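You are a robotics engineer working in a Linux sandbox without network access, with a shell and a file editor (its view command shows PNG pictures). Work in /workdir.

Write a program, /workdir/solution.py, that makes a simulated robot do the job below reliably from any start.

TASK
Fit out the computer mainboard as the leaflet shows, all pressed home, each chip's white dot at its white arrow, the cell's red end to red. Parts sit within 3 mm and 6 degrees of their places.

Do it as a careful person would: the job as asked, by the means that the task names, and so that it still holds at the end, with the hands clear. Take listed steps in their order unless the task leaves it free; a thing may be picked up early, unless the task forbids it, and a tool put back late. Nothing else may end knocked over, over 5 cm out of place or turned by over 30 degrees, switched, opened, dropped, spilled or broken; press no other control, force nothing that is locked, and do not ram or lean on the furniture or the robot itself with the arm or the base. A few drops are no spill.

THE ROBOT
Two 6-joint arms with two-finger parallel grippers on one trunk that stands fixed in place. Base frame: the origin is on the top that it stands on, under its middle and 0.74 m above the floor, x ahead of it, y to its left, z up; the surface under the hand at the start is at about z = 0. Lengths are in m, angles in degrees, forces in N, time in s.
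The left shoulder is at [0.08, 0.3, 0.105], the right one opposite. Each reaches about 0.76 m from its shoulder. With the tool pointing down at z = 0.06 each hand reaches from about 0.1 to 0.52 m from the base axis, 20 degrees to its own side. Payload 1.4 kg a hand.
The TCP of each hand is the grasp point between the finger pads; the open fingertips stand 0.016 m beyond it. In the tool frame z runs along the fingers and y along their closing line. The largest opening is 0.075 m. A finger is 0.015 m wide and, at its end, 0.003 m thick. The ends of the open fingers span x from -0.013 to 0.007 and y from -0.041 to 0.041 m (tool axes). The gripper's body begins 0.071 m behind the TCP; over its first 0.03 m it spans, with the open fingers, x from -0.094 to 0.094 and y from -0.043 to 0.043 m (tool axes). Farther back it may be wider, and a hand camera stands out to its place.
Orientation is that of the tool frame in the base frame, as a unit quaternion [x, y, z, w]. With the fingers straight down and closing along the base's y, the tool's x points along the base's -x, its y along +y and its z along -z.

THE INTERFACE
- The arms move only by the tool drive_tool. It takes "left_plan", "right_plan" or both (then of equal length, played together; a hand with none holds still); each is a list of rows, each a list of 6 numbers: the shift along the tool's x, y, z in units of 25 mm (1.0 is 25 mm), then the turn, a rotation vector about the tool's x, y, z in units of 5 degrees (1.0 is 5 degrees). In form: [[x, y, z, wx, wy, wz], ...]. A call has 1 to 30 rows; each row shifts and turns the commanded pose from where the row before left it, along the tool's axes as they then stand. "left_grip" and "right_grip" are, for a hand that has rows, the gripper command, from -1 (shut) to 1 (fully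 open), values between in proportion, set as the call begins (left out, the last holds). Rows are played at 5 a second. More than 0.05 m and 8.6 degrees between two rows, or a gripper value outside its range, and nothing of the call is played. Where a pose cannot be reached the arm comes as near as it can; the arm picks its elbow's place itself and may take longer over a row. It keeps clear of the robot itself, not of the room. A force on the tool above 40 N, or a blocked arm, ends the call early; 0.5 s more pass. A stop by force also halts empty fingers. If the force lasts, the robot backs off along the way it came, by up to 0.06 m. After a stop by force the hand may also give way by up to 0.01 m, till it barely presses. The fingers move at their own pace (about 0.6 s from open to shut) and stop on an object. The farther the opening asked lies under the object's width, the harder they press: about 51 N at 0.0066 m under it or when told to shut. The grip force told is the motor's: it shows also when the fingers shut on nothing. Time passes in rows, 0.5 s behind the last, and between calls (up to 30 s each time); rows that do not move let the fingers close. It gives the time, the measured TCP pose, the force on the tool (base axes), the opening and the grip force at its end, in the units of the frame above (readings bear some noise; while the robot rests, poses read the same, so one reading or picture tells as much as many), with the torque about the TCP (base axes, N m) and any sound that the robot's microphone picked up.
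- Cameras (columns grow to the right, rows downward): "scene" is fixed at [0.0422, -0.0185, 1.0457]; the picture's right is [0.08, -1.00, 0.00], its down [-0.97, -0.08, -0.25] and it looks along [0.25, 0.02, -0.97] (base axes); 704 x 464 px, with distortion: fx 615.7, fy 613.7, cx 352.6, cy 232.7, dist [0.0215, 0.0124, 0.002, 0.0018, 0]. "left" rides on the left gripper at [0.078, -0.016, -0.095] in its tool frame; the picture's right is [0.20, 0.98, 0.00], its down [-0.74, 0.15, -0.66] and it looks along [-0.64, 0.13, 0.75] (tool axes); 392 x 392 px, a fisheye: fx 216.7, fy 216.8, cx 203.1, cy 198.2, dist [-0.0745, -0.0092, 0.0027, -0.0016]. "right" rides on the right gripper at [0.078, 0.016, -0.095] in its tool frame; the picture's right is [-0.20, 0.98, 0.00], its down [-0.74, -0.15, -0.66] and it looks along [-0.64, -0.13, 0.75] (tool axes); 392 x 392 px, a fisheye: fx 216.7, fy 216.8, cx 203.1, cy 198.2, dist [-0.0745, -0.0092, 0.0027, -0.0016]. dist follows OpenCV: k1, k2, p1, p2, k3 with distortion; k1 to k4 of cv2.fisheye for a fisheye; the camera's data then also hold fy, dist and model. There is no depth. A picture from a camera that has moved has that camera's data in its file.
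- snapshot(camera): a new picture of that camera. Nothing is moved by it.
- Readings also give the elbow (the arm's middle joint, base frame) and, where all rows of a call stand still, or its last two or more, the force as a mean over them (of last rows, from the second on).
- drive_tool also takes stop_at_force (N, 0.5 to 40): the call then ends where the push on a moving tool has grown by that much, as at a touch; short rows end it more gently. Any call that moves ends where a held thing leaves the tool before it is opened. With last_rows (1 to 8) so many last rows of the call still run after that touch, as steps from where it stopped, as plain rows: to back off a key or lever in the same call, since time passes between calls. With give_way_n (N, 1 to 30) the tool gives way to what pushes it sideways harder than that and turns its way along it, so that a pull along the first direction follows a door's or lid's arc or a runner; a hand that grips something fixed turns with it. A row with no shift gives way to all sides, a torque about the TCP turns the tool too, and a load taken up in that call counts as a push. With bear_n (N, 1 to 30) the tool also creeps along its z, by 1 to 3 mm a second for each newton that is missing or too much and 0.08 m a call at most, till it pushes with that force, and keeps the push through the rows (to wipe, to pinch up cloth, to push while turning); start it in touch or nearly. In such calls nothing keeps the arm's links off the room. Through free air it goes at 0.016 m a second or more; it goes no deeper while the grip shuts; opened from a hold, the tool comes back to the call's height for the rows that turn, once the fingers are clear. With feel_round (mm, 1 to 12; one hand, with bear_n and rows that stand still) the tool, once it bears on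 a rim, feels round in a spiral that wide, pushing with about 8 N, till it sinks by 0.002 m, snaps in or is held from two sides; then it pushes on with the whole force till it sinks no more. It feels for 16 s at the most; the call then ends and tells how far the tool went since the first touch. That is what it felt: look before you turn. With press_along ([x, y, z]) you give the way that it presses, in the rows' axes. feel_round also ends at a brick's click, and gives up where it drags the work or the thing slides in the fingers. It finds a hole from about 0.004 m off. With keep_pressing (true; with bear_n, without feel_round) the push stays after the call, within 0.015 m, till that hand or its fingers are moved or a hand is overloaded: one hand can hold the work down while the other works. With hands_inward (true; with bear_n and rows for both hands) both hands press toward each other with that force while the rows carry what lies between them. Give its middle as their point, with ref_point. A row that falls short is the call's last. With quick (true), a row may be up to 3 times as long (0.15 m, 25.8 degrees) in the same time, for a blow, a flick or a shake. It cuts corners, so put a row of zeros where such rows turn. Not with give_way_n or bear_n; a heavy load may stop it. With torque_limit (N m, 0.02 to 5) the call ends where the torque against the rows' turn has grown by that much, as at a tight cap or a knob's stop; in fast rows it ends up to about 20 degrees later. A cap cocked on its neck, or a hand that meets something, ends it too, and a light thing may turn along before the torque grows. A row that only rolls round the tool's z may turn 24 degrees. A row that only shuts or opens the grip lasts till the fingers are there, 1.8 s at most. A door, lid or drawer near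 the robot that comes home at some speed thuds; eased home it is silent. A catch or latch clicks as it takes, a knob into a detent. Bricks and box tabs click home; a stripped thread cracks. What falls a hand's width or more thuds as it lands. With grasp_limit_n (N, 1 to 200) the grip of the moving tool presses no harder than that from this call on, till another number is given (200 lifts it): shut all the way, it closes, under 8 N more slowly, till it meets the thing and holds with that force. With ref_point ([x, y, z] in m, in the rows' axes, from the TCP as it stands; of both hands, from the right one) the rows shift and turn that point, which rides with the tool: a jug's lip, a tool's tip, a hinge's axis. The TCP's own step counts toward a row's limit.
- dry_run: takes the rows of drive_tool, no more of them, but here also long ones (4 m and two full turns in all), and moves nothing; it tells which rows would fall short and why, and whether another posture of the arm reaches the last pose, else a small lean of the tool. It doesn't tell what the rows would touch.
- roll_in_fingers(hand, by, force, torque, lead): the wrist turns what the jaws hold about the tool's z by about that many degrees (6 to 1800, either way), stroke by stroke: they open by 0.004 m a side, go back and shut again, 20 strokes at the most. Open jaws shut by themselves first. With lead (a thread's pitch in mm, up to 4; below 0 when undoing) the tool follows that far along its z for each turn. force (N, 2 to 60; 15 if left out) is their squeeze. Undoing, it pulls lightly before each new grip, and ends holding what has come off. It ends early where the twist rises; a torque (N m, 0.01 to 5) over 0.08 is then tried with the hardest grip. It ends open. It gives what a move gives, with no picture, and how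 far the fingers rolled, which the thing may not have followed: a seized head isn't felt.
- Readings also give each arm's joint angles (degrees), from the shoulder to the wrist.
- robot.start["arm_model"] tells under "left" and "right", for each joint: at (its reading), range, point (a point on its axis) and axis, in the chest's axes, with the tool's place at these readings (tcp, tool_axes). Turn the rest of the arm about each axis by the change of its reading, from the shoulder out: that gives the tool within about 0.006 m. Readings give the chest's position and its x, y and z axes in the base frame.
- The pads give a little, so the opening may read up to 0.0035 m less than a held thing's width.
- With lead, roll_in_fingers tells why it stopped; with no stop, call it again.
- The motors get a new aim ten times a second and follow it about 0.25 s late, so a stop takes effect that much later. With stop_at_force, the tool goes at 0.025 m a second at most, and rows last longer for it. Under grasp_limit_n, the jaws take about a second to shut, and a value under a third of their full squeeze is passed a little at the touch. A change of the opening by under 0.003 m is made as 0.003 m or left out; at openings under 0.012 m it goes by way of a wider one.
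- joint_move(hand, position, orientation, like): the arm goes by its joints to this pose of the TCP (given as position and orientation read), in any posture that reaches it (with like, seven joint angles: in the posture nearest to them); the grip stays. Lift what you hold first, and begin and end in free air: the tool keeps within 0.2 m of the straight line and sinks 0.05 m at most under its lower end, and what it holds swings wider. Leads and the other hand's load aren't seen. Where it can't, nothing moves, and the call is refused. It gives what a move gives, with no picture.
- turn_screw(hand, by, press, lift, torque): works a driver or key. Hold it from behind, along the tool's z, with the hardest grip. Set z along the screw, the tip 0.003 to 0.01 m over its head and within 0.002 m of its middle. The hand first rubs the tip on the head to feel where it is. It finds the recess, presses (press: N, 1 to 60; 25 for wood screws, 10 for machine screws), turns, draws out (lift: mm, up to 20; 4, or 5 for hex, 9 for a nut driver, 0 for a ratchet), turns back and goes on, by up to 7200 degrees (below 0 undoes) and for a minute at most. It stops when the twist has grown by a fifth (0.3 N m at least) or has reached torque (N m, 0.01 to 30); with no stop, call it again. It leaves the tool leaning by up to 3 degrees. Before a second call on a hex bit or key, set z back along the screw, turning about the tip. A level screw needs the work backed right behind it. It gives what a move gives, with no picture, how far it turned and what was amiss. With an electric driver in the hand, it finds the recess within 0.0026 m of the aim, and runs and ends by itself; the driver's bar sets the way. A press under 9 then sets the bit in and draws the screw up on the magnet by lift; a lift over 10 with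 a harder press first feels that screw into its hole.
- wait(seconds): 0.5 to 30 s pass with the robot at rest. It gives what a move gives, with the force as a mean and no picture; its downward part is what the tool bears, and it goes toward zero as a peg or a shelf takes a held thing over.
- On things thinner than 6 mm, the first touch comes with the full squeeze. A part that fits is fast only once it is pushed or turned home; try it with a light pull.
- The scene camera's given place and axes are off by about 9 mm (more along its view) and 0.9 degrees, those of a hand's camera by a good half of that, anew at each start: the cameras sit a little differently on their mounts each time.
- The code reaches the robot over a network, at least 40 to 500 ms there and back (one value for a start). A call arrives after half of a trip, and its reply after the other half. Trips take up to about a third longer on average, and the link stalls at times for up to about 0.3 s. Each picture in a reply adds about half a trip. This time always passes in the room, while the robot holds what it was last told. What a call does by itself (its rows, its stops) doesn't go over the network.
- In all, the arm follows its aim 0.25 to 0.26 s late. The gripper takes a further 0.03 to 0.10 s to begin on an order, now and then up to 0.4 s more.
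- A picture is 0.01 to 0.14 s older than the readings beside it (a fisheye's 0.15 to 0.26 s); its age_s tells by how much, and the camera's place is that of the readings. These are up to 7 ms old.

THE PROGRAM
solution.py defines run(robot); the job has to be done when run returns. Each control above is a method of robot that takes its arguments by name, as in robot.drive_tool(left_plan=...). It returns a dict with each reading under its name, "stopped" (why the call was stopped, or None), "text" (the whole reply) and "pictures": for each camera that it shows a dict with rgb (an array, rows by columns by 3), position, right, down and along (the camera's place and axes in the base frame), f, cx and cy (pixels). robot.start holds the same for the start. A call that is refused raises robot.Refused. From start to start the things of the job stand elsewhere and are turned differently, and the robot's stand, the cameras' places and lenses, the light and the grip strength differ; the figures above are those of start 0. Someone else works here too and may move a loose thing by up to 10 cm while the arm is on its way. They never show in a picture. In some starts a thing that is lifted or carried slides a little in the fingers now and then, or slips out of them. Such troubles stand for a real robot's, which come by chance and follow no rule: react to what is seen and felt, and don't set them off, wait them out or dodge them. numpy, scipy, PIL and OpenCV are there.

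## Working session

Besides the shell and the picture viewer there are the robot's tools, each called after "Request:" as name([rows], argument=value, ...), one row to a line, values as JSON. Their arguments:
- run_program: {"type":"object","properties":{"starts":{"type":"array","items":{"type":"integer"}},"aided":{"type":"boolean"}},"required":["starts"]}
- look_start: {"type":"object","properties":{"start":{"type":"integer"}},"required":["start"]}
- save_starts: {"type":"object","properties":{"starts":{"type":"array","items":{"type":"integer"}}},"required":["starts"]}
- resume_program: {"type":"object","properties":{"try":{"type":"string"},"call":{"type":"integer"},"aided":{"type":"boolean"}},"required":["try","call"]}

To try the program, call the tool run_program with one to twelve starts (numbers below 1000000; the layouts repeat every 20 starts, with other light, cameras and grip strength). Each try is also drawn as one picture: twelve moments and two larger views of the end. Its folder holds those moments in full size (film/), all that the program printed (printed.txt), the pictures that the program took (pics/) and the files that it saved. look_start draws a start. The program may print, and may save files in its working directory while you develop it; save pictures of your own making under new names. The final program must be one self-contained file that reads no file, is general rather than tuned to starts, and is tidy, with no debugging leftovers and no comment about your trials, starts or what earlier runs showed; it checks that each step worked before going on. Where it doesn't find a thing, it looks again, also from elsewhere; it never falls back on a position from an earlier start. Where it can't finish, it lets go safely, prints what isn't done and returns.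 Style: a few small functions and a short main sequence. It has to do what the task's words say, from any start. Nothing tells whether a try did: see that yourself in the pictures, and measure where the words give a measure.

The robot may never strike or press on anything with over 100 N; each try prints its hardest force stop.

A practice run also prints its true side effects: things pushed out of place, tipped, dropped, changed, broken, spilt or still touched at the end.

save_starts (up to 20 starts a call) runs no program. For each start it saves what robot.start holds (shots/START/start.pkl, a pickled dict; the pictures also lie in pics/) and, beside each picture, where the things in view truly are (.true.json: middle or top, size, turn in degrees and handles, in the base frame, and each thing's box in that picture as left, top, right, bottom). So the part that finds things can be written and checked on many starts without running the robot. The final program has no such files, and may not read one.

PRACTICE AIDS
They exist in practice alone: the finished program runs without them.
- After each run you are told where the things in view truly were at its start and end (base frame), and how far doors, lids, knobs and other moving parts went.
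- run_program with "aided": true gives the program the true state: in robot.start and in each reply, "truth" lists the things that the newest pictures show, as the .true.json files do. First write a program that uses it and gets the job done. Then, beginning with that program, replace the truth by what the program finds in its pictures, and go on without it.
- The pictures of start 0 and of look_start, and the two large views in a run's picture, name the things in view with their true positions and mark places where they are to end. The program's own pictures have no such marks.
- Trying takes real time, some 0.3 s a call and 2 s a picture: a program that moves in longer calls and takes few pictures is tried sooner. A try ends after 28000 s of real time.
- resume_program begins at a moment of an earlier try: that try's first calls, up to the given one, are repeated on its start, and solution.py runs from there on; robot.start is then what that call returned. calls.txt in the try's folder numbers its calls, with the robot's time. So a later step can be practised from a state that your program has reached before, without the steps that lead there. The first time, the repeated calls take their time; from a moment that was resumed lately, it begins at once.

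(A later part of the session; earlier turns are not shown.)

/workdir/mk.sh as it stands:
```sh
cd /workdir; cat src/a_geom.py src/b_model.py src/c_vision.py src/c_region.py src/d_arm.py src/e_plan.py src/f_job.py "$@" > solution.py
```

```bash
cd /workdir && grep -E "leant|TROUBLE|blocked" runs/024_*/trace.txt | cut -c1-230 | head -60
```

```text
runs/024_start242/trace.txt:[145 218s]    TEXT stopped in row 9 (left hand): the arm was blocked (hand on something outside); the commanded pose is now the measured one
runs/024_start242/trace.txt:[149 223s] TROUBLE top press
runs/024_start242/trace.txt:[413 600s] TROUBLE top press
runs/024_start245/trace.txt:[145 246s]    TEXT stopped in row 9 (left hand): the arm was blocked (hand on something outside); the commanded pose is now the measured one
runs/024_start245/trace.txt:[149 251s] TROUBLE top press
runs/024_start245/trace.txt:[269 447s] TROUBLE top press
runs/024_start245/trace.txt:[314 530s] TROUBLE top press
runs/024_start245/trace.txt:[565 895s] TROUBLE top press
runs/024_start253/trace.txt:[151 249s] TROUBLE top press
runs/024_start257/trace.txt:[149 234s] TROUBLE top press
runs/024_start257/trace.txt:[576 866s] TROUBLE top press
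```

```bash
cd /workdir && cat src/f_job.py
```

```text
# ---------------------------------------------------------------- looking around

Match = namedtuple('Match', 'T quality fit count')  # a pose, how well colours and edges bear it out, and how many edges


def park(arm):
    """Bring an arm back to the posture that it began in."""
    if abs(arm.aim - arm.parked).max() > 0.5:
        arm.travel(arm.parked)


def bring(arm, joints, opening=None):
    """Move an arm a long way, after the other one has made room."""
    for other in arm.scene.arms:
        if other is not arm:
            park(other)
    arm.travel(joints, opening)


def go_to_see(arms, target, height, yaw=0):
    """Hold a hand that high over the target, turned by about that yaw from its reach; gives the arm, or None."""
    ways = [(arm, target[:2] - arm.foot) for arm in arms]
    for lean, turn, (arm, way) in product((0, -12, 12, -24, -36), (0, 25, -25, 50, -50), sorted(ways, key=lambda w: norm(w[1]))):
        T = upright(*target, np.degrees(np.arctan2(way[1], way[0])) + yaw + turn, lean) @ pose(-12, 0, -height)
        joints = arm.joints_for(T, 3)
        if joints is not None and hand_room(arm, T[None], 75, arm.surroundings(), most=16.0)[0] > 9 and arm.keeps_clear(joints):
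            bring(arm, joints, 75)
            return arm
    return None


def views_of(arms, sights):
    """Pictures of the sights, each given as x, y, z, the hand's height above that and its yaw."""
    arms_there = (go_to_see(arms, np.array(sight[:3], float), *sight[3:]) for sight in sights)
    return [arm.look() for arm in arms_there if arm]


def close_views(scene, point):
    """Pictures of a point from close by, from three sides."""
    return views_of(scene.arms, [(*point, 68, yaw) for yaw in (-60, 0, 60)])


def quality_of(part, Ts, views, scene):
    """How well the colours in the views bear out each of these poses of a part, from -1 to 1."""
    return part.looks.quality(np.array(Ts), views, [evidence(view, part.looks.colours, scene.known(part)) for view in views])


def shows_there(quality, fit):
    """Whether a part shows by its colours or, if these are faint, by its edges."""
    return quality > -0.3 or quality > -0.7 and fit > 0.4


def find_fingers(arm):
    """Take pictures of the open fingers over changing ground till their outline stands out; tells whether it did."""
    views = [arm.snap()]
    for x, y in ((0, 250), (-50, 270), (40, 265), (-60, 200), (50, 200), (0, 330), (0, 150)):
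        if go_to_see([arm], np.array([x, arm.sign * y, MAT_TOP]), 105):
            views.append(arm.snap())
            if len(views) > 3 and arm.fit_fingers(views, 1.1 - 0.1 * len(views)):
                return True
    return False


def sees_board(arm):
    """Let an arm learn its errors over the board; tells whether the board is where it was thought to be."""
    views = views_of([arm], [(0, arm.sign * 95, BOARD_TOP, 85, 0), (-15, arm.sign * 75, BOARD_TOP, 62, -60 * arm.sign)])
    return any(view.fit > 0.45 for view in views)


def find_board(scene):
    """Find the mat from where the arms stand. If it isn't square to the robot, look again from higher up."""
    for lift, swing, turn in ((0, 0, 0), (10, 0, 40), (10, 20, 40)):
        for arm in scene.arms:
            park(arm)
        for arm in scene.arms:
            arm.forget()
            arm.drive(arm.parked + [arm.sign * swing, -lift, 0, 0, 0, 0], opening=75)
        kit, quality = find_kit([arm.snap() for arm in scene.arms], (360, 0), 200, turn)
        for arm in scene.arms:
            arm.stand = inv(kit)
        if quality > 0.15 and all(find_fingers(arm) and sees_board(arm) for arm in scene.arms):
            return
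    raise Trouble('the board is not recognised')


def find_leaflet(scene, views):
    """Narrow down where the leaflet stands behind the mat."""
    leaflet, pivot = Thing(leaflet_shape(), pose()), pose(160)
    off, _, fit, _ = align(views, [leaflet], scene.fixed[:-1] + [leaflet], pivot, spread_of(4, 30, 0.1, 0.1, 0.5, 0.5), True)
    scene.fixed[-1] = Thing(stand_shape(8 if fit > 0.42 else 30), pose(*off[:2]))


def heed_dot(chip, views):
    """Turn a chip's pose round if the pictures show its dot at the other end."""
    chip.views = chip.views + views
    if chip.kind == 'chip' and dot_lead(chip, chip.views) < -2:
        chip.lay(chip.T @ HALF_TURN, chip.spread)


def sort_out(scene, kind, views):
    """Tell which of the parts of a kind lies on which rest, and which way round."""
    parts, rests = [part for part in scene.parts if part.kind == kind], np.array(RESTS[kind])
    for part in parts:
        part.T = None
    fits = np.array([quality_of(part, [*rests, *rests @ HALF_TURN], views, scene).reshape(2, -1) for part in parts])
    for i, j in zip(*linear_sum_assignment(fits.max(1), maximize=True)):
        if fits[i, :, j].max() > -0.35:
            turned = kind != 'chip' and fits[i, 1, j] > fits[i, 0, j] + 0.05
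            parts[i].lay(rests[j] @ HALF_TURN if turned else rests[j], ON_REST)
            heed_dot(parts[i], views)


def survey(scene):
    """Find the board, what lies on the rests beside it, and roughly where the other parts lie."""
    for kind, rests in RESTS.items():
        for part, rest in zip([part for part in scene.parts if part.kind == kind], rests):
            part.lay(rest, ON_REST)
    find_board(scene)
    right = views_of(scene.arms[1:], [(x, y, MAT_TOP, 95, yaw) for x, y, yaw in (
        (-150, -130, 0), (-130, -250, 0), (-70, -360, 0), (10, -260, 0), (60, -370, 0), (125, -280, 0))])
    left = views_of(scene.arms[:1], [(x, y, 28, 75, 0) for x, y in ((55, 270), (-25, 300), (-85, 270))])
    find_leaflet(scene, right + left)
    for kind in RESTS:
        sort_out(scene, kind, left if kind == 'chip' else right)
    for part in scene.parts:
        if part.kind not in RESTS:
            T, quality = lying(part, right, scene.known(), np.array([0, -270]), 220)
            if quality > 0.15:
                part.lay(T)


def measured(scene, part, T, views):
    """The match that comes of fitting a guess at a part's pose to the edges in the views."""
    part.lay(T)
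    off, _, fit, count = align(views, [part], scene.known(), part.pivot, LOOSE)
    T = about(part.pivot, off) @ part.T
    resting = grounded(part, T, skyline(scene.known(part)))
    rests = part.kind == 'chip' and abs(resting - T).max() < 2
    return Match(resting if rests else T, quality_of(part, [T], views, scene)[0], fit * min(count / 60, 1), count)


def likeliest(scene, part, guesses, views):
    """The best of the guesses as measured; in doubt, the upright one."""
    return max((measured(scene, part, guess, views) for guess in guesses),
               key=lambda match: match.quality + match.fit * (2 + match.count / 1500) + 0.08 * match.T[2, 2])


def inspect(scene, part, T):
    """Look closely from three sides at what may be the part; tells whether it is."""
    before, middle = part.last, carry(T, part.middle[None])[0]
    part.lay(T)
    views = close_views(scene, middle)
    found = lying(part, views, scene.known(part), middle, 30)[0]
    guesses = [T, found, *rolled_flat(part, found, views, scene.known(part))]
    guesses += [place for place in RESTS.get(part.kind, []) + part.homes if norm(place[:2, 3] - middle[:2]) < 25]
    best = likeliest(scene, part, guesses, views).T
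    T, quality, fit, _ = likeliest(scene, part, [best @ pose(y=y) for y in (0, -4.5, 4.5)], views)
    expected = before is not None and norm(T[:3, 3] - before[:3, 3]) < 25
    if fit < (0.1 if expected else 0.3) or quality + fit < (0.3 if fit > (0.5 if expected else 0.6) else 0.5):
        part.T, part.last = None, before
        return False
    flipped = part.kind == 'chip' and before is not None and T[:3, 1] @ before[:3, 1] < 0
    part.lay(T @ HALF_TURN if flipped else T, ON_REST)
    part.views = []
    heed_dot(part, views)
    return True


def sightings(scene, part):
    """Find a part time after time: first where it was last seen, then farther and farther from there."""
    if part.T is not None and part.spread is not None:
        yield part.T
    if part.last is not None and inspect(scene, part, part.last):
        yield part.T
    near = [] if part.last is None else [part.last[:2, 3]]
    places = np.array(list(product((-160, -30, 100), range(-375, 400, 125))), float)
    decoys = []
    for place in near + sorted(places, key=lambda place: norm(place - (near[0] if near else (0, -300)))):
        views = views_of(scene.arms, [(*place, MAT_TOP, 105, 0)])
        for _ in range(2 * len(views)):
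            T, quality = lying(part, views, scene.known() + decoys, place, 105)
            if quality < 0.25:
                break
            if inspect(scene, part, T):
                yield part.T
            decoys.append(Thing([Solid(part.corners, VAGUE, 0)], T))


# ---------------------------------------------------------------- handling

# How far a part may be from where it is thought to be: pushed aside; and firm, off centre or slid in the fingers.
NUDGED, FIRM = spread_of(6, 6, 0.5, 1, 1, 8), spread_of(0.7, 0.4, 0.6, 0.4, 1.2, 0.5)
OFF_CENTRE, SLID = spread_of(2, 0.4, 0.6, 0.4, 0.3, 0.5), spread_of(3, 0.4, 2, 0.4, 8, 0.5)
# where to try for a socket: along the finger pads, and across them
NUDGES = (0, 0), (0, 0), (1.2, 0), (-1.2, 0), (0, 0.9), (0, -0.9), (2.5, 0), (-2.5, 0), (0, 1.7), (0, -1.7)


def hover(arm, H, opening=None):
    """Bring the tool to a safe height over the pose H."""
    height = next((height for height in (HOVER, 27) if arm.joints_for(approach(H, height), 1.5) is not None), 20)
    bring(arm, arm.goal(approach(H, height)), opening)


def recheck(arm, part, planned):
    """Look at a part that is about to be gripped, and correct its pose."""
    view = arm.look()
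    T, fit = refit(view, part, arm.scene.known(part), part.pivot, part.spread, (NUDGED, 0.55, 1.25))
    if not shows_there(quality_of(part, [T], [view], arm.scene)[0], fit):
        part.T = None
        raise Trouble('it no longer lies where it was seen')
    part.lay(T, part.spread)
    heed_dot(part, [view])
    if part.away(planned) > 5:
        part.spread = None
        raise Trouble('it lies otherwise than it seemed')


def pinch(arm, part, grip):
    """Shut the fingers on a part; do it again if the hand has crept up too far for a firm hold."""
    H = part.T @ grip.T
    arm.settle(approach(H, 6), (1.2, 1.2, 2, 2, 2, 2), 3)
    for tries_left in (2, 1, 0):
        arm.settle(H, (0.9, 0.9, 0.5, 2, 2, 1.5), 12)
        arm.drive(opening=0, rest=4)
        if not tries_left or (arm.T - H)[2, 3] < 0.13 * np.ptp(part.corners[:, 2]):
            break
        arm.drive(opening=grip.width + GAPE, rest=3)
    arm.part, arm.width, part.T = part, grip.width, None
    arm.held = poses(step(arm.T, H) * [1, 0, 1, 0, 1, 0]) @ inv(grip.T)


def pick(arm, part, grip):
    """Grip a part and lift it, unless the fingers miss it or press it into its socket; tells whether it is lifted."""
    planned = part.T
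    hover(arm, part.T @ grip.T, max(45, grip.width + GAPE))
    recheck(arm, part, planned)
    arm.go(approach(part.T @ grip.T, 16), opening=grip.width + GAPE)
    recheck(arm, part, planned)
    pinch(arm, part, grip)
    if arm.snapped or not arm.holds:
        release(arm)
        return False
    arm.rise(HOVER)
    return True


def release(arm):
    """Open the fingers just enough and lift them off the part."""
    part, arm.part = arm.part, None
    part.lay(arm.T @ arm.held)
    arm.drive(opening=max(arm.width, arm.opening) + GAPE - 1, rest=3)
    arm.rise(30)


def look_at_load(arm, doubting=False):
    """Learn where the hand is, and how the part sits in its fingers; in doubt, a slide is more readily believed."""
    view = copy(arm.look())
    *view.hand, load = view.hand
    slid = (SLID, 0.45, 1.25) if doubting else (SLID, 0.72, 1.45)
    T, fit = refit(view, load, arm.scene.known(), arm.T @ pose(z=TIP - 4), FIRM, (OFF_CENTRE, 0.55, 1.25), slid)
    if fit > 0.3:
        arm.held = inv(arm.T) @ T


def offset(arm, home):
    """How far the held part is from its home, in the board's axes."""
    return (arm.T @ arm.held - home)[:3, 3]


def set_on(arm, home, height, slack=1.0):
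    """Lower the load from that height toward its home; tells whether it has kept straight over it."""
    for _ in range(4):
        arm.settle(pose(z=height) @ home @ inv(arm.held), slack * np.array([0.45, 0.6, 1.2, 1, 1, 0.6]), 12)
        arm.drive(arm.goal(pose(z=1) @ home @ inv(arm.held)) + arm.aim - arm.joints, pace=3, rest=1)
        if arm.snapped or (abs(offset(arm, home)[:2]) < slack * np.array([0.9, 1.3])).all():
            return True
    return False


def press(arm, part, home):
    """Press straight down, harder and harder while the part sinks and till it snaps in; tells whether it has entered."""
    start, point = arm.aim, carry(arm.held, np.array([part.faces[0].middle]))[0]
    with suppress(Stopped):
        for force in (9, 18, 26, 32):
            arm.drive(start + arm.push(arm.joints, point, force), pace=4)
            if arm.snapped and not arm.part or force > 10 and (arm.snapped or offset(arm, home)[2] > 1.8):
                break
    arm.drive(arm.joints, pace=10, rest=1)
    if arm.part and not arm.snapped:
        look_at_load(arm)
    return arm.snapped or abs(offset(arm, home)).max() < max(2.6, part.rise - 1.8)


def press_on_top(arm, part, home):
    """Press a part that has entered its socket the rest of the way, with the shut fingertips."""
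    T, (x, y, _), corner = arm.T, part.faces[0].middle, 0 if part.kind == 'cell' else 6
    tip = carry(T, np.array([[np.clip(-150 * T[2, 0], -corner, corner), 0, TIP]]))[0]
    arm.held = inv(pose(*carry(home, np.array([[x, y, part.high[:, 2].max()]]))[0] - tip) @ T) @ home
    arm.go(pose(z=12) @ home @ inv(arm.held), opening=0, rest=4)
    arm.look()
    if set_on(arm, home, 5, 1.6):
        press(arm, part, home)
    arm.rise(25)


def enter(arm, part, home):
    """Work the held part into its socket. A tall one that doesn't snap in is more likely askew than just stiff."""
    def over(height):
        return pose(z=height) @ home @ inv(arm.held)

    hover(arm, over(0))
    gripped, (x, y) = arm.held, arm.T[:2, 1]
    patience = 6 if part.kind in ('memory', 'can', 'sink') else 0
    for tries, (along, across) in enumerate(NUDGES):
        arm.go(over(part.rise + 10))
        if tries % 4 == 0:
            arm.held = gripped
        look_at_load(arm, tries % 3 == 2)
        arm.settle(over(part.rise + 4), (1, 1, 1.5, 1.5, 1.5, 1), 3)
        look_at_load(arm)
        aim = pose(along * y + across * x, across * y - along * x) @ home
        if set_on(arm, aim, part.rise + 0.3) and press(arm, part, aim) and (arm.snapped or tries >= patience):
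            return
    raise Trouble('it does not go into its socket')


def insert(arm, part, home):
    """Set the held part in, and press it till it is heard to snap home."""
    enter(arm, part, home)
    release(arm)
    for _ in range(2):
        if not arm.snapped:
            press_on_top(arm, part, home)
    if not arm.snapped:
        part.lay(home)
        raise Trouble('it does not snap in')


def put_down(arm, T):
    """Lay the held part down at the pose T."""
    hover(arm, T @ inv(arm.held))
    look_at_load(arm)
    arm.go(pose(z=10) @ T @ inv(arm.held))
    arm.settle(pose(z=5) @ T @ inv(arm.held), (0.7, 0.7, 1.5, 2, 2, 1), 4)
    arm.settle(pose(z=0.8) @ T @ inv(arm.held), (1, 1, 0.8, 3, 3, 3), 4)
    release(arm)


def back_off(arm, origin):
    """After trouble: lift the hand, and lay down what it still holds; a chip on the bare mat, else where it was."""
    with suppress(Trouble):
        if not (arm.part and arm.snapped):
            arm.rise(15)
        if arm.part and not arm.snapped:
            part, grip = arm.part, Grip(inv(arm.held), arm.width, 0)
            spots = free_spots(arm, part, pose())[:150] if part.kind == 'chip' else []
            put_down(arm, next((T for T in spots if reaches(arm, T, grip) and has_room(arm, part, T, grip)), origin))
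    if arm.part:
        release(arm)


def move(arm, part, grip, target):
    """Take a part to the target; tells whether the fingers have met it."""
    origin, arm.snapped = part.T, False
    try:
        if not pick(arm, part, grip):
            part.setbacks += 1
            return arm.snapped
        if any(target is home for home in part.homes):
            insert(arm, part, target)
        else:
            put_down(arm, target)
        return True
    except Trouble:
        part.setbacks += 1
        back_off(arm, origin)
        raise
    finally:
        if arm.snapped:
            part.seat()


def advance(scene, part):
    """Bring a part home, or a step nearer to it. Where no hand gets hold of what is seen, look on."""
    plans = filter(None, (plan(scene.arms, part) for _ in sightings(scene, part)))
    if not any(move(arm, part, grip, target) for arm, grip, target in plans):
        raise DeadEnd('it is not to be seen where a hand can take it')


def find_popped(scene):
    """Of the fitted parts in view, the one that matches its place worst, if badly so, is to be fitted anew."""
    covered, matches = [part.needs for part in scene.parts if part.done], {}
    for part in scene.parts:
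        if part.done and part not in covered:
            home = part.T
            match = measured(scene, part, home, close_views(scene, home[:3, 3]))
            matches[part] = match.fit - norm((match.T - home)[:3, 3]) / 6
            part.lay(home, ON_REST)
    worst = min(matches, key=matches.get)
    if matches[worst] < 0.45:
        worst.done, worst.spread = False, None


def attempt(subject, action, *arguments):
    """Do the action; gives the trouble that it ran into, if any."""
    try:
        action(*arguments)
    except Trouble as trouble:
        print(f'{subject}: {trouble}')
        return trouble


def fit(scene, part):
    """Keep at a part till it is home, or till trying again at once is of no use."""
    for _ in range(7 if part.needs is None or part.needs.done else 0):
        if part.done or isinstance(attempt(part.name, advance, scene, part), DeadEnd):
            return


def clear_hands(scene):
    for arm in scene.arms:
        attempt('parking', park, arm)


def run(robot):
    scene = Scene()
    scene.arms = [Arm(robot, side, scene) for side in ('left', 'right')]
    if not attempt('survey', survey, scene):
        for _ in range(3):
            for part in scene.parts:
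                fit(scene, part)
            clear_hands(scene)
            if scene.shaken:
                attempt('check', find_popped, scene)
    clear_hands(scene)
    missing = [part.name for part in scene.parts if not part.done] + (['a part that has popped out'] if scene.shaken else [])
    print('Not fitted: ' + ', '.join(missing) if missing else 'All parts are fitted.')
```

```bash
cd /workdir && sh mk.sh && python -c "import solution" && cp solution.py tmp/solution_025.py && rm -rf tmp/src_025 && cp -r src tmp/src_025 && wc -l solution.py && grep -nE "open\(|pickle|truth|import " solution.py | head -20
```

```text
1620 solution.py
6:from collections import namedtuple
7:from contextlib import suppress
8:from copy import copy
9:from functools import lru_cache
10:from itertools import product
12:import cv2
13:import numpy as np
14:from numpy.linalg import inv, norm
15:from scipy.optimize import linear_sum_assignment
16:from scipy.spatial import ConvexHull
17:from scipy.spatial.transform import Rotation
```

Request:
run_program(starts=[312,313,314,315,316,317,318,319,320,321,322,323])

```text
start 312: the program ran to its end; ended at 746 s after 513 calls; force stops 0; side effects: none; picture: runs/025_start312/film.png
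truly, at the start (base frame, m): processor chip middle [0.393, 0.308, 0.024], turned -90.0 degrees; video chip middle [0.323, 0.396, 0.024], turned -90.0 degrees; clock crystal middle [0.253, 0.396, 0.024], turned -90.0 degrees; red-spot program chip middle [0.323, 0.308, 0.024], turned -90.0 degrees; blue-spot program chip middle [0.393, 0.396, 0.024], turned -90.0 degrees; sound chip middle [0.463, 0.308, 0.024], turned -90.0 degrees; port chip middle [0.463, 0.396, 0.024], turned -90.0 degrees; port chip middle [0.253, 0.308, 0.024], turned 90.0 degrees; clock cell middle [0.477, -0.159, 0.027], turned -90.0 degrees; ceramic fuse middle [0.482, -0.244, 0.026], turned -90.0 degrees; modulator can middle [0.188, -0.053, 0.009], turned -166.0 degrees; memory module middle [0.243, -0.179, 0.024], turned -90.0 degrees; memory module middle [0.282, -0.179, 0.024], turned -90.0 degrees; memory module middle [0.321, -0.179, 0.024], turned -90.0 degrees; memory module middle [0.36, -0.179, 0.024], turned -90.0 degrees; heat sink middle [0.358, -0.303, 0.017], turned 47.0 degrees
truly, at the end (base frame, m): processor chip middle [0.411, 0.184, 0.033], turned -90.0 degrees; clock crystal middle [0.411, 0.046, 0.033], turned -91.0 degrees; red-spot program chip middle [0.363, 0.192, 0.033], turned -90.0 degrees; blue-spot program chip middle [0.363, 0.132, 0.033], turned -90.0 degrees; sound chip middle [0.363, 0.072, 0.033], turned -90.0 degrees; port chip middle [0.315, 0.106, 0.033], turned -90.0 degrees; port chip middle [0.315, 0.184, 0.033], turned -90.0 degrees; clock cell middle [0.415, 0.008, 0.039], turned -90.0 degrees; ceramic fuse middle [0.313, 0.053, 0.038], turned -90.0 degrees; modulator can middle [0.421, -0.043, 0.041], turned -90.0 degrees; memory module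 middle [0.34, -0.019, 0.039], turned -90.0 degrees; memory module middle [0.362, -0.019, 0.039], turned -90.0 degrees; memory module middle [0.296, -0.019, 0.039], turned -90.0 degrees; memory module middle [0.318, -0.019, 0.039], turned -90.0 degrees; heat sink middle [0.411, 0.106, 0.043], turned 91.0 degrees; computer mainboard middle [0.363, 0.076, 0.027], turned -90.0 degrees
All parts are fitted.

start 313: the program ran to its end; ended at 1069 s after 681 calls; force stops 0; side effects: none; picture: runs/025_start313/film.png
truly, at the start (base frame, m): processor chip middle [0.343, 0.158, 0.024], turned -90.0 degrees; video chip middle [0.273, 0.246, 0.024], turned -90.0 degrees; red-spot program chip middle [0.273, 0.158, 0.024], turned -90.0 degrees; blue-spot program chip middle [0.343, 0.246, 0.024], turned -90.0 degrees; sound chip middle [0.413, 0.158, 0.024], turned -90.0 degrees; port chip middle [0.413, 0.246, 0.024], turned -90.0 degrees; port chip middle [0.203, 0.158, 0.024], turned 90.0 degrees; clock cell middle [0.427, -0.309, 0.027], turned -90.0 degrees; ceramic fuse middle [0.432, -0.394, 0.026], turned -90.0 degrees; modulator can middle [0.299, -0.455, 0.017], turned -51.0 degrees; memory module middle [0.193, -0.329, 0.024], turned -90.0 degrees; memory module middle [0.232, -0.329, 0.024], turned -90.0 degrees; memory module middle [0.271, -0.329, 0.024], turned -90.0 degrees; memory module middle [0.31, -0.329, 0.024], turned -90.0 degrees; heat sink middle [0.355, -0.356, 0.023], turned 151.0 degrees; monitor plug middle [0.301, 0.403, 0.006], turned -90.0 degrees
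truly, at the end (base frame, m): processor chip middle [0.361, 0.034, 0.033], turned -90.0 degrees; video chip middle [0.361, -0.044, 0.033], turned -90.0 degrees; clock crystal middle [0.361, -0.104, 0.033], turned -90.0 degrees; red-spot program chip middle [0.313, 0.042, 0.033], turned -90.0 degrees; blue-spot program chip middle [0.313, -0.018, 0.033], turned -90.0 degrees; sound chip middle [0.313, -0.078, 0.033], turned -90.0 degrees; port chip middle [0.265, 0.034, 0.033], turned -90.0 degrees; port chip middle [0.265, -0.044, 0.033], turned -90.0 degrees; clock cell middle [0.365, -0.142, 0.038], turned -90.0 degrees; ceramic fuse middle [0.263, -0.097, 0.038], turned -90.0 degrees; modulator can middle [0.371, -0.193, 0.041], turned -90.0 degrees; memory module middle [0.312, -0.169, 0.039], turned -90.0 degrees; memory module middle [0.29, -0.168, 0.039], turned -90.0 degrees; memory module middle [0.268, -0.169, 0.039], turned -90.0 degrees; memory module middle [0.246, -0.169, 0.039], turned -90.0 degrees; heat sink middle [0.361, -0.044, 0.043], turned -90.0 degrees
All parts are fitted.

start 314: the program ran to its end; ended at 786 s after 582 calls; force stops 0; side effects: none; picture: runs/025_start314/film.png
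truly, at the start (base frame, m): processor chip middle [0.393, 0.258, 0.024], turned -90.0 degrees; video chip middle [0.323, 0.346, 0.024], turned -90.0 degrees; clock crystal middle [0.253, 0.346, 0.024], turned -90.0 degrees; red-spot program chip middle [0.323, 0.258, 0.024], turned -90.0 degrees; blue-spot program chip middle [0.393, 0.346, 0.024], turned -90.0 degrees; sound chip middle [0.463, 0.258, 0.024], turned -90.0 degrees; port chip middle [0.463, 0.346, 0.024], turned -90.0 degrees; port chip middle [0.253, 0.258, 0.024], turned 90.0 degrees; clock cell middle [0.477, -0.209, 0.027], turned -90.0 degrees; ceramic fuse middle [0.482, -0.294, 0.026], turned -90.0 degrees; modulator can middle [0.345, -0.349, 0.019], turned 39.0 degrees; memory module middle [0.243, -0.229, 0.024], turned -90.0 degrees; memory module middle [0.282, -0.229, 0.024], turned -90.0 degrees; memory module middle [0.321, -0.229, 0.024], turned -90.0 degrees; memory module middle [0.36, -0.229, 0.024], turned -90.0 degrees; heat sink middle [0.256, -0.307, 0.023], turned -21.0 degrees
truly, at the end (base frame, m): processor chip middle [0.411, 0.134, 0.033], turned -90.0 degrees; video chip middle [0.411, 0.056, 0.033], turned -90.0 degrees; clock crystal middle [0.411, -0.004, 0.033], turned -90.0 degrees; red-spot program chip middle [0.363, 0.142, 0.033], turned -90.0 degrees; blue-spot program chip middle [0.363, 0.082, 0.033], turned -90.0 degrees; sound chip middle [0.363, 0.022, 0.033], turned -90.0 degrees; port chip middle [0.315, 0.134, 0.033], turned -90.0 degrees; port chip middle [0.315, 0.056, 0.033], turned -90.0 degrees; clock cell middle [0.415, -0.042, 0.039], turned -90.0 degrees; ceramic fuse middle [0.313, 0.003, 0.038], turned -90.0 degrees; modulator can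 middle [0.421, -0.093, 0.041], turned -90.0 degrees; memory module middle [0.362, -0.069, 0.039], turned -90.0 degrees; memory module middle [0.318, -0.069, 0.039], turned -90.0 degrees; memory module middle [0.34, -0.069, 0.039], turned -90.0 degrees; memory module middle [0.296, -0.069, 0.039], turned -90.0 degrees; heat sink middle [0.411, 0.056, 0.043], turned -89.0 degrees
All parts are fitted.

start 315: the program ran to its end; ended at 897 s after 645 calls; force stops 0; side effects: none; picture: runs/025_start315/film.png
truly, at the start (base frame, m): processor chip middle [0.393, 0.258, 0.024], turned -90.0 degrees; video chip middle [0.323, 0.346, 0.024], turned -90.0 degrees; clock crystal middle [0.253, 0.346, 0.024], turned -90.0 degrees; red-spot program chip middle [0.323, 0.258, 0.024], turned -90.0 degrees; blue-spot program chip middle [0.393, 0.346, 0.024], turned -90.0 degrees; sound chip middle [0.463, 0.258, 0.024], turned -90.0 degrees; port chip middle [0.463, 0.346, 0.024], turned -90.0 degrees; port chip middle [0.253, 0.258, 0.024], turned 90.0 degrees; clock cell middle [0.477, -0.209, 0.027], turned -90.0 degrees; ceramic fuse middle [0.482, -0.294, 0.026], turned -90.0 degrees; modulator can middle [0.337, -0.373, 0.009], turned 116.0 degrees; memory module middle [0.243, -0.229, 0.024], turned -90.0 degrees; memory module middle [0.282, -0.229, 0.024], turned -90.0 degrees; memory module middle [0.321, -0.229, 0.024], turned -90.0 degrees; memory module middle [0.36, -0.229, 0.024], turned -90.0 degrees; heat sink middle [0.532, -0.248, 0.009], turned -102.0 degrees
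truly, at the end (base frame, m): processor chip middle [0.411, 0.134, 0.033], turned -90.0 degrees; video chip middle [0.411, 0.056, 0.033], turned -90.0 degrees; clock crystal middle [0.411, -0.004, 0.033], turned -91.0 degrees; red-spot program chip middle [0.363, 0.142, 0.033], turned -90.0 degrees; blue-spot program chip middle [0.363, 0.082, 0.033], turned -90.0 degrees; sound chip middle [0.363, 0.022, 0.033], turned -90.0 degrees; port chip middle [0.315, 0.056, 0.033], turned -90.0 degrees; port chip middle [0.315, 0.134, 0.033], turned -90.0 degrees; clock cell middle [0.415, -0.042, 0.039], turned -90.0 degrees; ceramic fuse middle [0.313, 0.003, 0.038], turned -90.0 degrees; modulator can middle [0.421, -0.093, 0.041], turned -90.0 degrees; memory module middle [0.34, -0.069, 0.039], turned -90.0 degrees; memory module middle [0.318, -0.069, 0.039], turned -90.0 degrees; memory module middle [0.362, -0.069, 0.039], turned -90.0 degrees; memory module middle [0.296, -0.069, 0.039], turned -90.0 degrees; heat sink middle [0.411, 0.056, 0.043], turned -89.0 degrees
All parts are fitted.

start 316: the program ran to its end; ended at 1053 s after 661 calls; force stops 0; side effects: none; picture: runs/025_start316/film.png
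truly, at the start (base frame, m): processor chip middle [0.393, 0.258, 0.024], turned -90.0 degrees; video chip middle [0.323, 0.346, 0.024], turned -90.0 degrees; clock crystal middle [0.253, 0.346, 0.024], turned -90.0 degrees; red-spot program chip middle [0.323, 0.258, 0.024], turned -90.0 degrees; blue-spot program chip middle [0.393, 0.346, 0.024], turned -90.0 degrees; sound chip middle [0.463, 0.258, 0.024], turned -90.0 degrees; port chip middle [0.463, 0.346, 0.024], turned -90.0 degrees; port chip middle [0.253, 0.258, 0.024], turned 90.0 degrees; clock cell middle [0.477, -0.209, 0.027], turned -90.0 degrees; ceramic fuse middle [0.482, -0.294, 0.026], turned -90.0 degrees; modulator can middle [0.279, -0.323, 0.023], turned 123.0 degrees; memory module middle [0.243, -0.229, 0.024], turned -90.0 degrees; memory module middle [0.282, -0.229, 0.024], turned -90.0 degrees; memory module middle [0.321, -0.229, 0.024], turned -90.0 degrees; memory module middle [0.36, -0.229, 0.024], turned -90.0 degrees; heat sink middle [0.501, -0.353, 0.017], turned 61.0 degrees
truly, at the end (base frame, m): processor chip middle [0.411, 0.134, 0.033], turned -90.0 degrees; video chip middle [0.411, 0.056, 0.033], turned -90.0 degrees; clock crystal middle [0.411, -0.004, 0.033], turned -90.0 degrees; red-spot program chip middle [0.363, 0.142, 0.033], turned -90.0 degrees; blue-spot program chip middle [0.363, 0.082, 0.033], turned -90.0 degrees; sound chip middle [0.363, 0.022, 0.033], turned -90.0 degrees; port chip middle [0.315, 0.056, 0.033], turned -90.0 degrees; port chip middle [0.315, 0.134, 0.033], turned -90.0 degrees; clock cell middle [0.415, -0.042, 0.038], turned -90.0 degrees; ceramic fuse middle [0.313, 0.003, 0.038], turned -91.0 degrees; modulator can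 middle [0.421, -0.093, 0.041], turned -90.0 degrees; memory module middle [0.362, -0.069, 0.039], turned -90.0 degrees; memory module middle [0.34, -0.069, 0.039], turned -90.0 degrees; memory module middle [0.318, -0.069, 0.039], turned -90.0 degrees; memory module middle [0.296, -0.069, 0.039], turned -90.0 degrees; heat sink middle [0.411, 0.056, 0.043], turned 91.0 degrees
All parts are fitted.

start 317: the program ran to its end; ended at 1084 s after 663 calls; force stops 0; side effects: none; picture: runs/025_start317/film.png
truly, at the start (base frame, m): processor chip middle [0.343, 0.258, 0.024], turned -90.0 degrees; video chip middle [0.273, 0.346, 0.024], turned -90.0 degrees; clock crystal middle [0.203, 0.346, 0.024], turned -90.0 degrees; red-spot program chip middle [0.273, 0.258, 0.024], turned -90.0 degrees; blue-spot program chip middle [0.343, 0.346, 0.024], turned -90.0 degrees; sound chip middle [0.413, 0.258, 0.024], turned -90.0 degrees; port chip middle [0.413, 0.346, 0.024], turned -90.0 degrees; port chip middle [0.203, 0.258, 0.024], turned 90.0 degrees; clock cell middle [0.427, -0.209, 0.027], turned -90.0 degrees; ceramic fuse middle [0.432, -0.294, 0.026], turned -90.0 degrees; modulator can middle [0.352, -0.363, 0.018], turned 2.0 degrees; memory module middle [0.193, -0.229, 0.024], turned -90.0 degrees; memory module middle [0.232, -0.229, 0.024], turned -90.0 degrees; memory module middle [0.271, -0.229, 0.024], turned -90.0 degrees; memory module middle [0.31, -0.229, 0.024], turned -90.0 degrees; heat sink middle [0.368, -0.209, 0.023], turned -90.0 degrees
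truly, at the end (base frame, m): processor chip middle [0.361, 0.134, 0.033], turned -90.0 degrees; video chip middle [0.361, 0.056, 0.033], turned -90.0 degrees; clock crystal middle [0.361, -0.004, 0.033], turned -91.0 degrees; red-spot program chip middle [0.313, 0.142, 0.033], turned -90.0 degrees; blue-spot program chip middle [0.313, 0.082, 0.033], turned -90.0 degrees; sound chip middle [0.313, 0.022, 0.033], turned -90.0 degrees; port chip middle [0.265, 0.134, 0.033], turned -90.0 degrees; port chip middle [0.265, 0.056, 0.033], turned -90.0 degrees; clock cell middle [0.365, -0.042, 0.038], turned -90.0 degrees; ceramic fuse middle [0.263, 0.003, 0.038], turned -90.0 degrees; modulator can middle [0.371, -0.093, 0.041], turned -89.0 degrees; memory module middle [0.312, -0.069, 0.039], turned -90.0 degrees; memory module middle [0.29, -0.069, 0.039], turned -90.0 degrees; memory module middle [0.268, -0.069, 0.039], turned -90.0 degrees; memory module middle [0.246, -0.069, 0.039], turned -90.0 degrees; heat sink middle [0.361, 0.056, 0.043], turned -90.0 degrees
All parts are fitted.

start 318: the program ran to its end; ended at 784 s after 591 calls; force stops 0; side effects: none; picture: runs/025_start318/film.png
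truly, at the start (base frame, m): processor chip middle [0.393, 0.258, 0.024], turned -90.0 degrees; video chip middle [0.323, 0.346, 0.024], turned -90.0 degrees; clock crystal middle [0.253, 0.346, 0.024], turned -90.0 degrees; red-spot program chip middle [0.323, 0.258, 0.024], turned -90.0 degrees; blue-spot program chip middle [0.393, 0.346, 0.024], turned -90.0 degrees; sound chip middle [0.463, 0.258, 0.024], turned -90.0 degrees; port chip middle [0.463, 0.346, 0.024], turned -90.0 degrees; port chip middle [0.253, 0.258, 0.024], turned 90.0 degrees; clock cell middle [0.477, -0.209, 0.027], turned -90.0 degrees; ceramic fuse middle [0.482, -0.294, 0.026], turned -90.0 degrees; modulator can middle [0.305, -0.317, 0.023], turned 87.0 degrees; memory module middle [0.243, -0.229, 0.024], turned -90.0 degrees; memory module middle [0.282, -0.229, 0.024], turned -90.0 degrees; memory module middle [0.321, -0.229, 0.024], turned -90.0 degrees; memory module middle [0.36, -0.229, 0.024], turned -90.0 degrees; heat sink middle [0.517, -0.354, 0.009], turned 45.0 degrees
truly, at the end (base frame, m): processor chip middle [0.411, 0.134, 0.033], turned -90.0 degrees; video chip middle [0.411, 0.056, 0.033], turned -90.0 degrees; clock crystal middle [0.411, -0.004, 0.033], turned -90.0 degrees; red-spot program chip middle [0.363, 0.142, 0.033], turned -90.0 degrees; blue-spot program chip middle [0.363, 0.082, 0.033], turned -90.0 degrees; sound chip middle [0.363, 0.022, 0.033], turned -90.0 degrees; port chip middle [0.315, 0.056, 0.033], turned -90.0 degrees; port chip middle [0.315, 0.134, 0.033], turned -90.0 degrees; clock cell middle [0.415, -0.042, 0.038], turned -90.0 degrees; ceramic fuse middle [0.313, 0.003, 0.038], turned -90.0 degrees; modulator can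 middle [0.421, -0.093, 0.041], turned -90.0 degrees; memory module middle [0.34, -0.069, 0.039], turned -90.0 degrees; memory module middle [0.362, -0.069, 0.039], turned -90.0 degrees; memory module middle [0.296, -0.069, 0.039], turned -90.0 degrees; memory module middle [0.318, -0.069, 0.039], turned -90.0 degrees; heat sink middle [0.411, 0.056, 0.043], turned 91.0 degrees
All parts are fitted.

start 319: the program ran to its end; ended at 1435 s after 925 calls; force stops 0; side effects: none; picture: runs/025_start319/film.png
truly, at the start (base frame, m): processor chip middle [0.393, 0.258, 0.024], turned -90.0 degrees; video chip middle [0.323, 0.346, 0.024], turned -90.0 degrees; clock crystal middle [0.253, 0.346, 0.024], turned -90.0 degrees; red-spot program chip middle [0.323, 0.258, 0.024], turned -90.0 degrees; blue-spot program chip middle [0.393, 0.346, 0.024], turned -90.0 degrees; sound chip middle [0.463, 0.258, 0.024], turned -90.0 degrees; port chip middle [0.463, 0.346, 0.024], turned -90.0 degrees; port chip middle [0.253, 0.258, 0.024], turned 90.0 degrees; clock cell middle [0.477, -0.209, 0.027], turned -90.0 degrees; ceramic fuse middle [0.482, -0.294, 0.026], turned -90.0 degrees; modulator can middle [0.364, -0.347, 0.021], turned -129.0 degrees; memory module middle [0.243, -0.229, 0.024], turned -90.0 degrees; memory module middle [0.282, -0.229, 0.024], turned -90.0 degrees; memory module middle [0.321, -0.229, 0.024], turned -90.0 degrees; memory module middle [0.36, -0.229, 0.024], turned -90.0 degrees; heat sink middle [0.458, -0.364, 0.016], turned 57.0 degrees
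truly, at the end (base frame, m): processor chip middle [0.411, 0.134, 0.033], turned -90.0 degrees; video chip middle [0.411, 0.056, 0.033], turned -91.0 degrees; clock crystal middle [0.411, -0.004, 0.033], turned -90.0 degrees; red-spot program chip middle [0.363, 0.142, 0.033], turned -90.0 degrees; blue-spot program chip middle [0.363, 0.082, 0.033], turned -90.0 degrees; sound chip middle [0.363, 0.022, 0.033], turned -90.0 degrees; port chip middle [0.315, 0.134, 0.033], turned -90.0 degrees; port chip middle [0.315, 0.056, 0.033], turned -90.0 degrees; clock cell middle [0.415, -0.042, 0.039], turned -90.0 degrees; ceramic fuse middle [0.313, 0.003, 0.038], turned -90.0 degrees; modulator can middle [0.421, -0.093, 0.041], turned -90.0 degrees; memory module middle [0.34, -0.069, 0.039], turned -90.0 degrees; memory module middle [0.362, -0.069, 0.039], turned -90.0 degrees; memory module middle [0.318, -0.069, 0.039], turned -90.0 degrees; memory module middle [0.296, -0.069, 0.039], turned -90.0 degrees; heat sink middle [0.411, 0.056, 0.043], turned -89.0 degrees
modulator: it is not to be seen where a hand can take it
All parts are fitted.

start 320: the program ran to its end; ended at 899 s after 674 calls; force stops 0; side effects: none; picture: runs/025_start320/film.png
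truly, at the start (base frame, m): processor chip middle [0.393, 0.258, 0.024], turned -90.0 degrees; video chip middle [0.323, 0.346, 0.024], turned -90.0 degrees; clock crystal middle [0.253, 0.346, 0.024], turned -90.0 degrees; red-spot program chip middle [0.323, 0.258, 0.024], turned -90.0 degrees; blue-spot program chip middle [0.393, 0.346, 0.024], turned -90.0 degrees; sound chip middle [0.463, 0.258, 0.024], turned -90.0 degrees; port chip middle [0.463, 0.346, 0.024], turned -90.0 degrees; port chip middle [0.253, 0.258, 0.024], turned 90.0 degrees; clock cell middle [0.477, -0.209, 0.027], turned -90.0 degrees; ceramic fuse middle [0.482, -0.294, 0.026], turned -90.0 degrees; modulator can middle [0.394, -0.345, 0.021], turned -175.0 degrees; memory module middle [0.243, -0.229, 0.024], turned -90.0 degrees; memory module middle [0.282, -0.229, 0.024], turned -90.0 degrees; memory module middle [0.321, -0.229, 0.024], turned -90.0 degrees; memory module middle [0.36, -0.229, 0.024], turned -90.0 degrees; heat sink middle [0.195, -0.231, 0.016], turned -139.0 degrees
truly, at the end (base frame, m): processor chip middle [0.411, 0.134, 0.033], turned -90.0 degrees; video chip middle [0.411, 0.056, 0.033], turned -90.0 degrees; clock crystal middle [0.411, -0.004, 0.033], turned -90.0 degrees; red-spot program chip middle [0.363, 0.142, 0.033], turned -90.0 degrees; blue-spot program chip middle [0.363, 0.082, 0.033], turned -90.0 degrees; sound chip middle [0.363, 0.022, 0.033], turned -90.0 degrees; port chip middle [0.315, 0.056, 0.033], turned -90.0 degrees; port chip middle [0.315, 0.134, 0.033], turned -90.0 degrees; clock cell middle [0.415, -0.042, 0.038], turned -90.0 degrees; ceramic fuse middle [0.313, 0.003, 0.038], turned -90.0 degrees; modulator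 can middle [0.421, -0.093, 0.041], turned -90.0 degrees; memory module middle [0.296, -0.069, 0.039], turned -90.0 degrees; memory module middle [0.362, -0.069, 0.039], turned -90.0 degrees; memory module middle [0.34, -0.069, 0.039], turned -90.0 degrees; memory module middle [0.318, -0.069, 0.039], turned -90.0 degrees; heat sink middle [0.411, 0.056, 0.043], turned -90.0 degrees
All parts are fitted.

start 321: the program ran to its end; ended at 869 s after 652 calls; force stops 0; side effects: none; picture: runs/025_start321/film.png
truly, at the start (base frame, m): processor chip middle [0.343, 0.308, 0.024], turned -90.0 degrees; video chip middle [0.273, 0.396, 0.024], turned -90.0 degrees; clock crystal middle [0.203, 0.396, 0.024], turned -90.0 degrees; red-spot program chip middle [0.273, 0.308, 0.024], turned -90.0 degrees; blue-spot program chip middle [0.343, 0.396, 0.024], turned -90.0 degrees; sound chip middle [0.413, 0.308, 0.024], turned -90.0 degrees; port chip middle [0.413, 0.396, 0.024], turned -90.0 degrees; port chip middle [0.203, 0.308, 0.024], turned 90.0 degrees; clock cell middle [0.427, -0.159, 0.027], turned -90.0 degrees; ceramic fuse middle [0.432, -0.244, 0.026], turned -90.0 degrees; modulator can middle [0.343, -0.265, 0.027], turned -15.0 degrees; memory module middle [0.193, -0.179, 0.024], turned -90.0 degrees; memory module middle [0.232, -0.179, 0.024], turned -90.0 degrees; memory module middle [0.271, -0.179, 0.024], turned -90.0 degrees; memory module middle [0.31, -0.179, 0.024], turned -90.0 degrees; heat sink middle [0.479, -0.191, 0.016], turned 160.0 degrees
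truly, at the end (base frame, m): processor chip middle [0.361, 0.184, 0.033], turned -90.0 degrees; video chip middle [0.361, 0.106, 0.033], turned -90.0 degrees; red-spot program chip middle [0.313, 0.192, 0.033], turned -90.0 degrees; blue-spot program chip middle [0.313, 0.132, 0.033], turned -90.0 degrees; sound chip middle [0.313, 0.072, 0.033], turned -90.0 degrees; port chip middle [0.265, 0.184, 0.033], turned -90.0 degrees; port chip middle [0.265, 0.106, 0.033], turned -90.0 degrees; modulator can middle [0.371, -0.043, 0.041], turned -90.0 degrees; memory module middle [0.312, -0.019, 0.039], turned -90.0 degrees; memory module middle [0.29, -0.019, 0.039], turned -90.0 degrees; memory module middle [0.246, -0.019, 0.039], turned -90.0 degrees; memory module middle [0.268, -0.019, 0.039], turned -90.0 degrees; heat sink middle [0.361, 0.106, 0.043], turned -90.0 degrees; computer mainboard middle [0.313, 0.076, 0.027], turned -90.0 degrees; mainboard project board middle [0.313, 0.076, 0.013], turned -90.0 degrees; mainboard leaflet middle [0.567, 0.088, 0.133], turned -90.0 degrees
All parts are fitted.

start 322: the program ran to its end; ended at 942 s after 635 calls; force stops 0; side effects: none; picture: runs/025_start322/film.png
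truly, at the start (base frame, m): processor chip middle [0.393, 0.158, 0.024], turned -90.0 degrees; video chip middle [0.323, 0.246, 0.024], turned -90.0 degrees; clock crystal middle [0.253, 0.246, 0.024], turned -90.0 degrees; red-spot program chip middle [0.323, 0.158, 0.024], turned -90.0 degrees; blue-spot program chip middle [0.393, 0.246, 0.024], turned -90.0 degrees; sound chip middle [0.463, 0.158, 0.024], turned -90.0 degrees; port chip middle [0.463, 0.246, 0.024], turned -90.0 degrees; port chip middle [0.253, 0.158, 0.024], turned 90.0 degrees; clock cell middle [0.477, -0.309, 0.027], turned -90.0 degrees; modulator can middle [0.291, -0.436, 0.023], turned -39.0 degrees; memory module middle [0.243, -0.329, 0.024], turned -90.0 degrees; memory module middle [0.282, -0.329, 0.024], turned -90.0 degrees; memory module middle [0.321, -0.329, 0.024], turned -90.0 degrees; memory module middle [0.36, -0.329, 0.024], turned -90.0 degrees; heat sink middle [0.395, -0.457, 0.016], turned -93.0 degrees; monitor plug middle [0.351, 0.403, 0.006], turned -90.0 degrees
truly, at the end (base frame, m): processor chip middle [0.411, 0.034, 0.033], turned -90.0 degrees; video chip middle [0.411, -0.044, 0.033], turned -90.0 degrees; clock crystal middle [0.411, -0.104, 0.033], turned -90.0 degrees; red-spot program chip middle [0.363, 0.042, 0.033], turned -90.0 degrees; blue-spot program chip middle [0.363, -0.018, 0.033], turned -90.0 degrees; sound chip middle [0.363, -0.078, 0.033], turned -90.0 degrees; port chip middle [0.315, 0.034, 0.033], turned -90.0 degrees; port chip middle [0.315, -0.044, 0.033], turned -90.0 degrees; clock cell middle [0.415, -0.142, 0.038], turned -90.0 degrees; ceramic fuse middle [0.313, -0.097, 0.038], turned -90.0 degrees; modulator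 can middle [0.421, -0.193, 0.041], turned -90.0 degrees; memory module middle [0.362, -0.169, 0.039], turned -90.0 degrees; memory module middle [0.34, -0.168, 0.039], turned -90.0 degrees; memory module middle [0.318, -0.169, 0.039], turned -90.0 degrees; memory module middle [0.296, -0.169, 0.039], turned -90.0 degrees; heat sink middle [0.411, -0.044, 0.043], turned -90.0 degrees
All parts are fitted.

start 323: the program ran to its end; ended at 1086 s after 683 calls; force stops 0; side effects: none; picture: runs/025_start323/film.png
truly, at the start (base frame, m): processor chip middle [0.393, 0.258, 0.024], turned -90.0 degrees; video chip middle [0.323, 0.346, 0.024], turned -90.0 degrees; clock crystal middle [0.253, 0.346, 0.024], turned -90.0 degrees; red-spot program chip middle [0.323, 0.258, 0.024], turned -90.0 degrees; blue-spot program chip middle [0.393, 0.346, 0.024], turned -90.0 degrees; sound chip middle [0.463, 0.258, 0.024], turned -90.0 degrees; port chip middle [0.463, 0.346, 0.024], turned -90.0 degrees; port chip middle [0.253, 0.258, 0.024], turned 90.0 degrees; clock cell middle [0.477, -0.209, 0.027], turned -90.0 degrees; ceramic fuse middle [0.482, -0.294, 0.026], turned -90.0 degrees; modulator can middle [0.451, -0.401, 0.012], turned -131.0 degrees; memory module middle [0.243, -0.229, 0.024], turned -90.0 degrees; memory module middle [0.282, -0.229, 0.024], turned -90.0 degrees; memory module middle [0.321, -0.229, 0.024], turned -90.0 degrees; memory module middle [0.36, -0.229, 0.024], turned -90.0 degrees; heat sink middle [0.263, -0.325, 0.021], turned -105.0 degrees
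truly, at the end (base frame, m): processor chip middle [0.411, 0.134, 0.033], turned -90.0 degrees; video chip middle [0.411, 0.056, 0.033], turned -90.0 degrees; clock crystal middle [0.411, -0.004, 0.033], turned -90.0 degrees; red-spot program chip middle [0.363, 0.142, 0.033], turned -90.0 degrees; blue-spot program chip middle [0.363, 0.082, 0.033], turned -90.0 degrees; sound chip middle [0.363, 0.022, 0.033], turned -90.0 degrees; port chip middle [0.315, 0.056, 0.033], turned -90.0 degrees; port chip middle [0.315, 0.134, 0.033], turned -90.0 degrees; clock cell middle [0.415, -0.042, 0.039], turned -90.0 degrees; ceramic fuse middle [0.313, 0.003, 0.038], turned -90.0 degrees; modulator can middle [0.421, -0.093, 0.041], turned -91.0 degrees; memory module middle [0.296, -0.069, 0.039], turned -90.0 degrees; memory module middle [0.362, -0.069, 0.039], turned -90.0 degrees; memory module middle [0.34, -0.069, 0.039], turned -90.0 degrees; memory module middle [0.318, -0.069, 0.039], turned -90.0 degrees; heat sink middle [0.411, 0.056, 0.043], turned 90.0 degrees
All parts are fitted.
```

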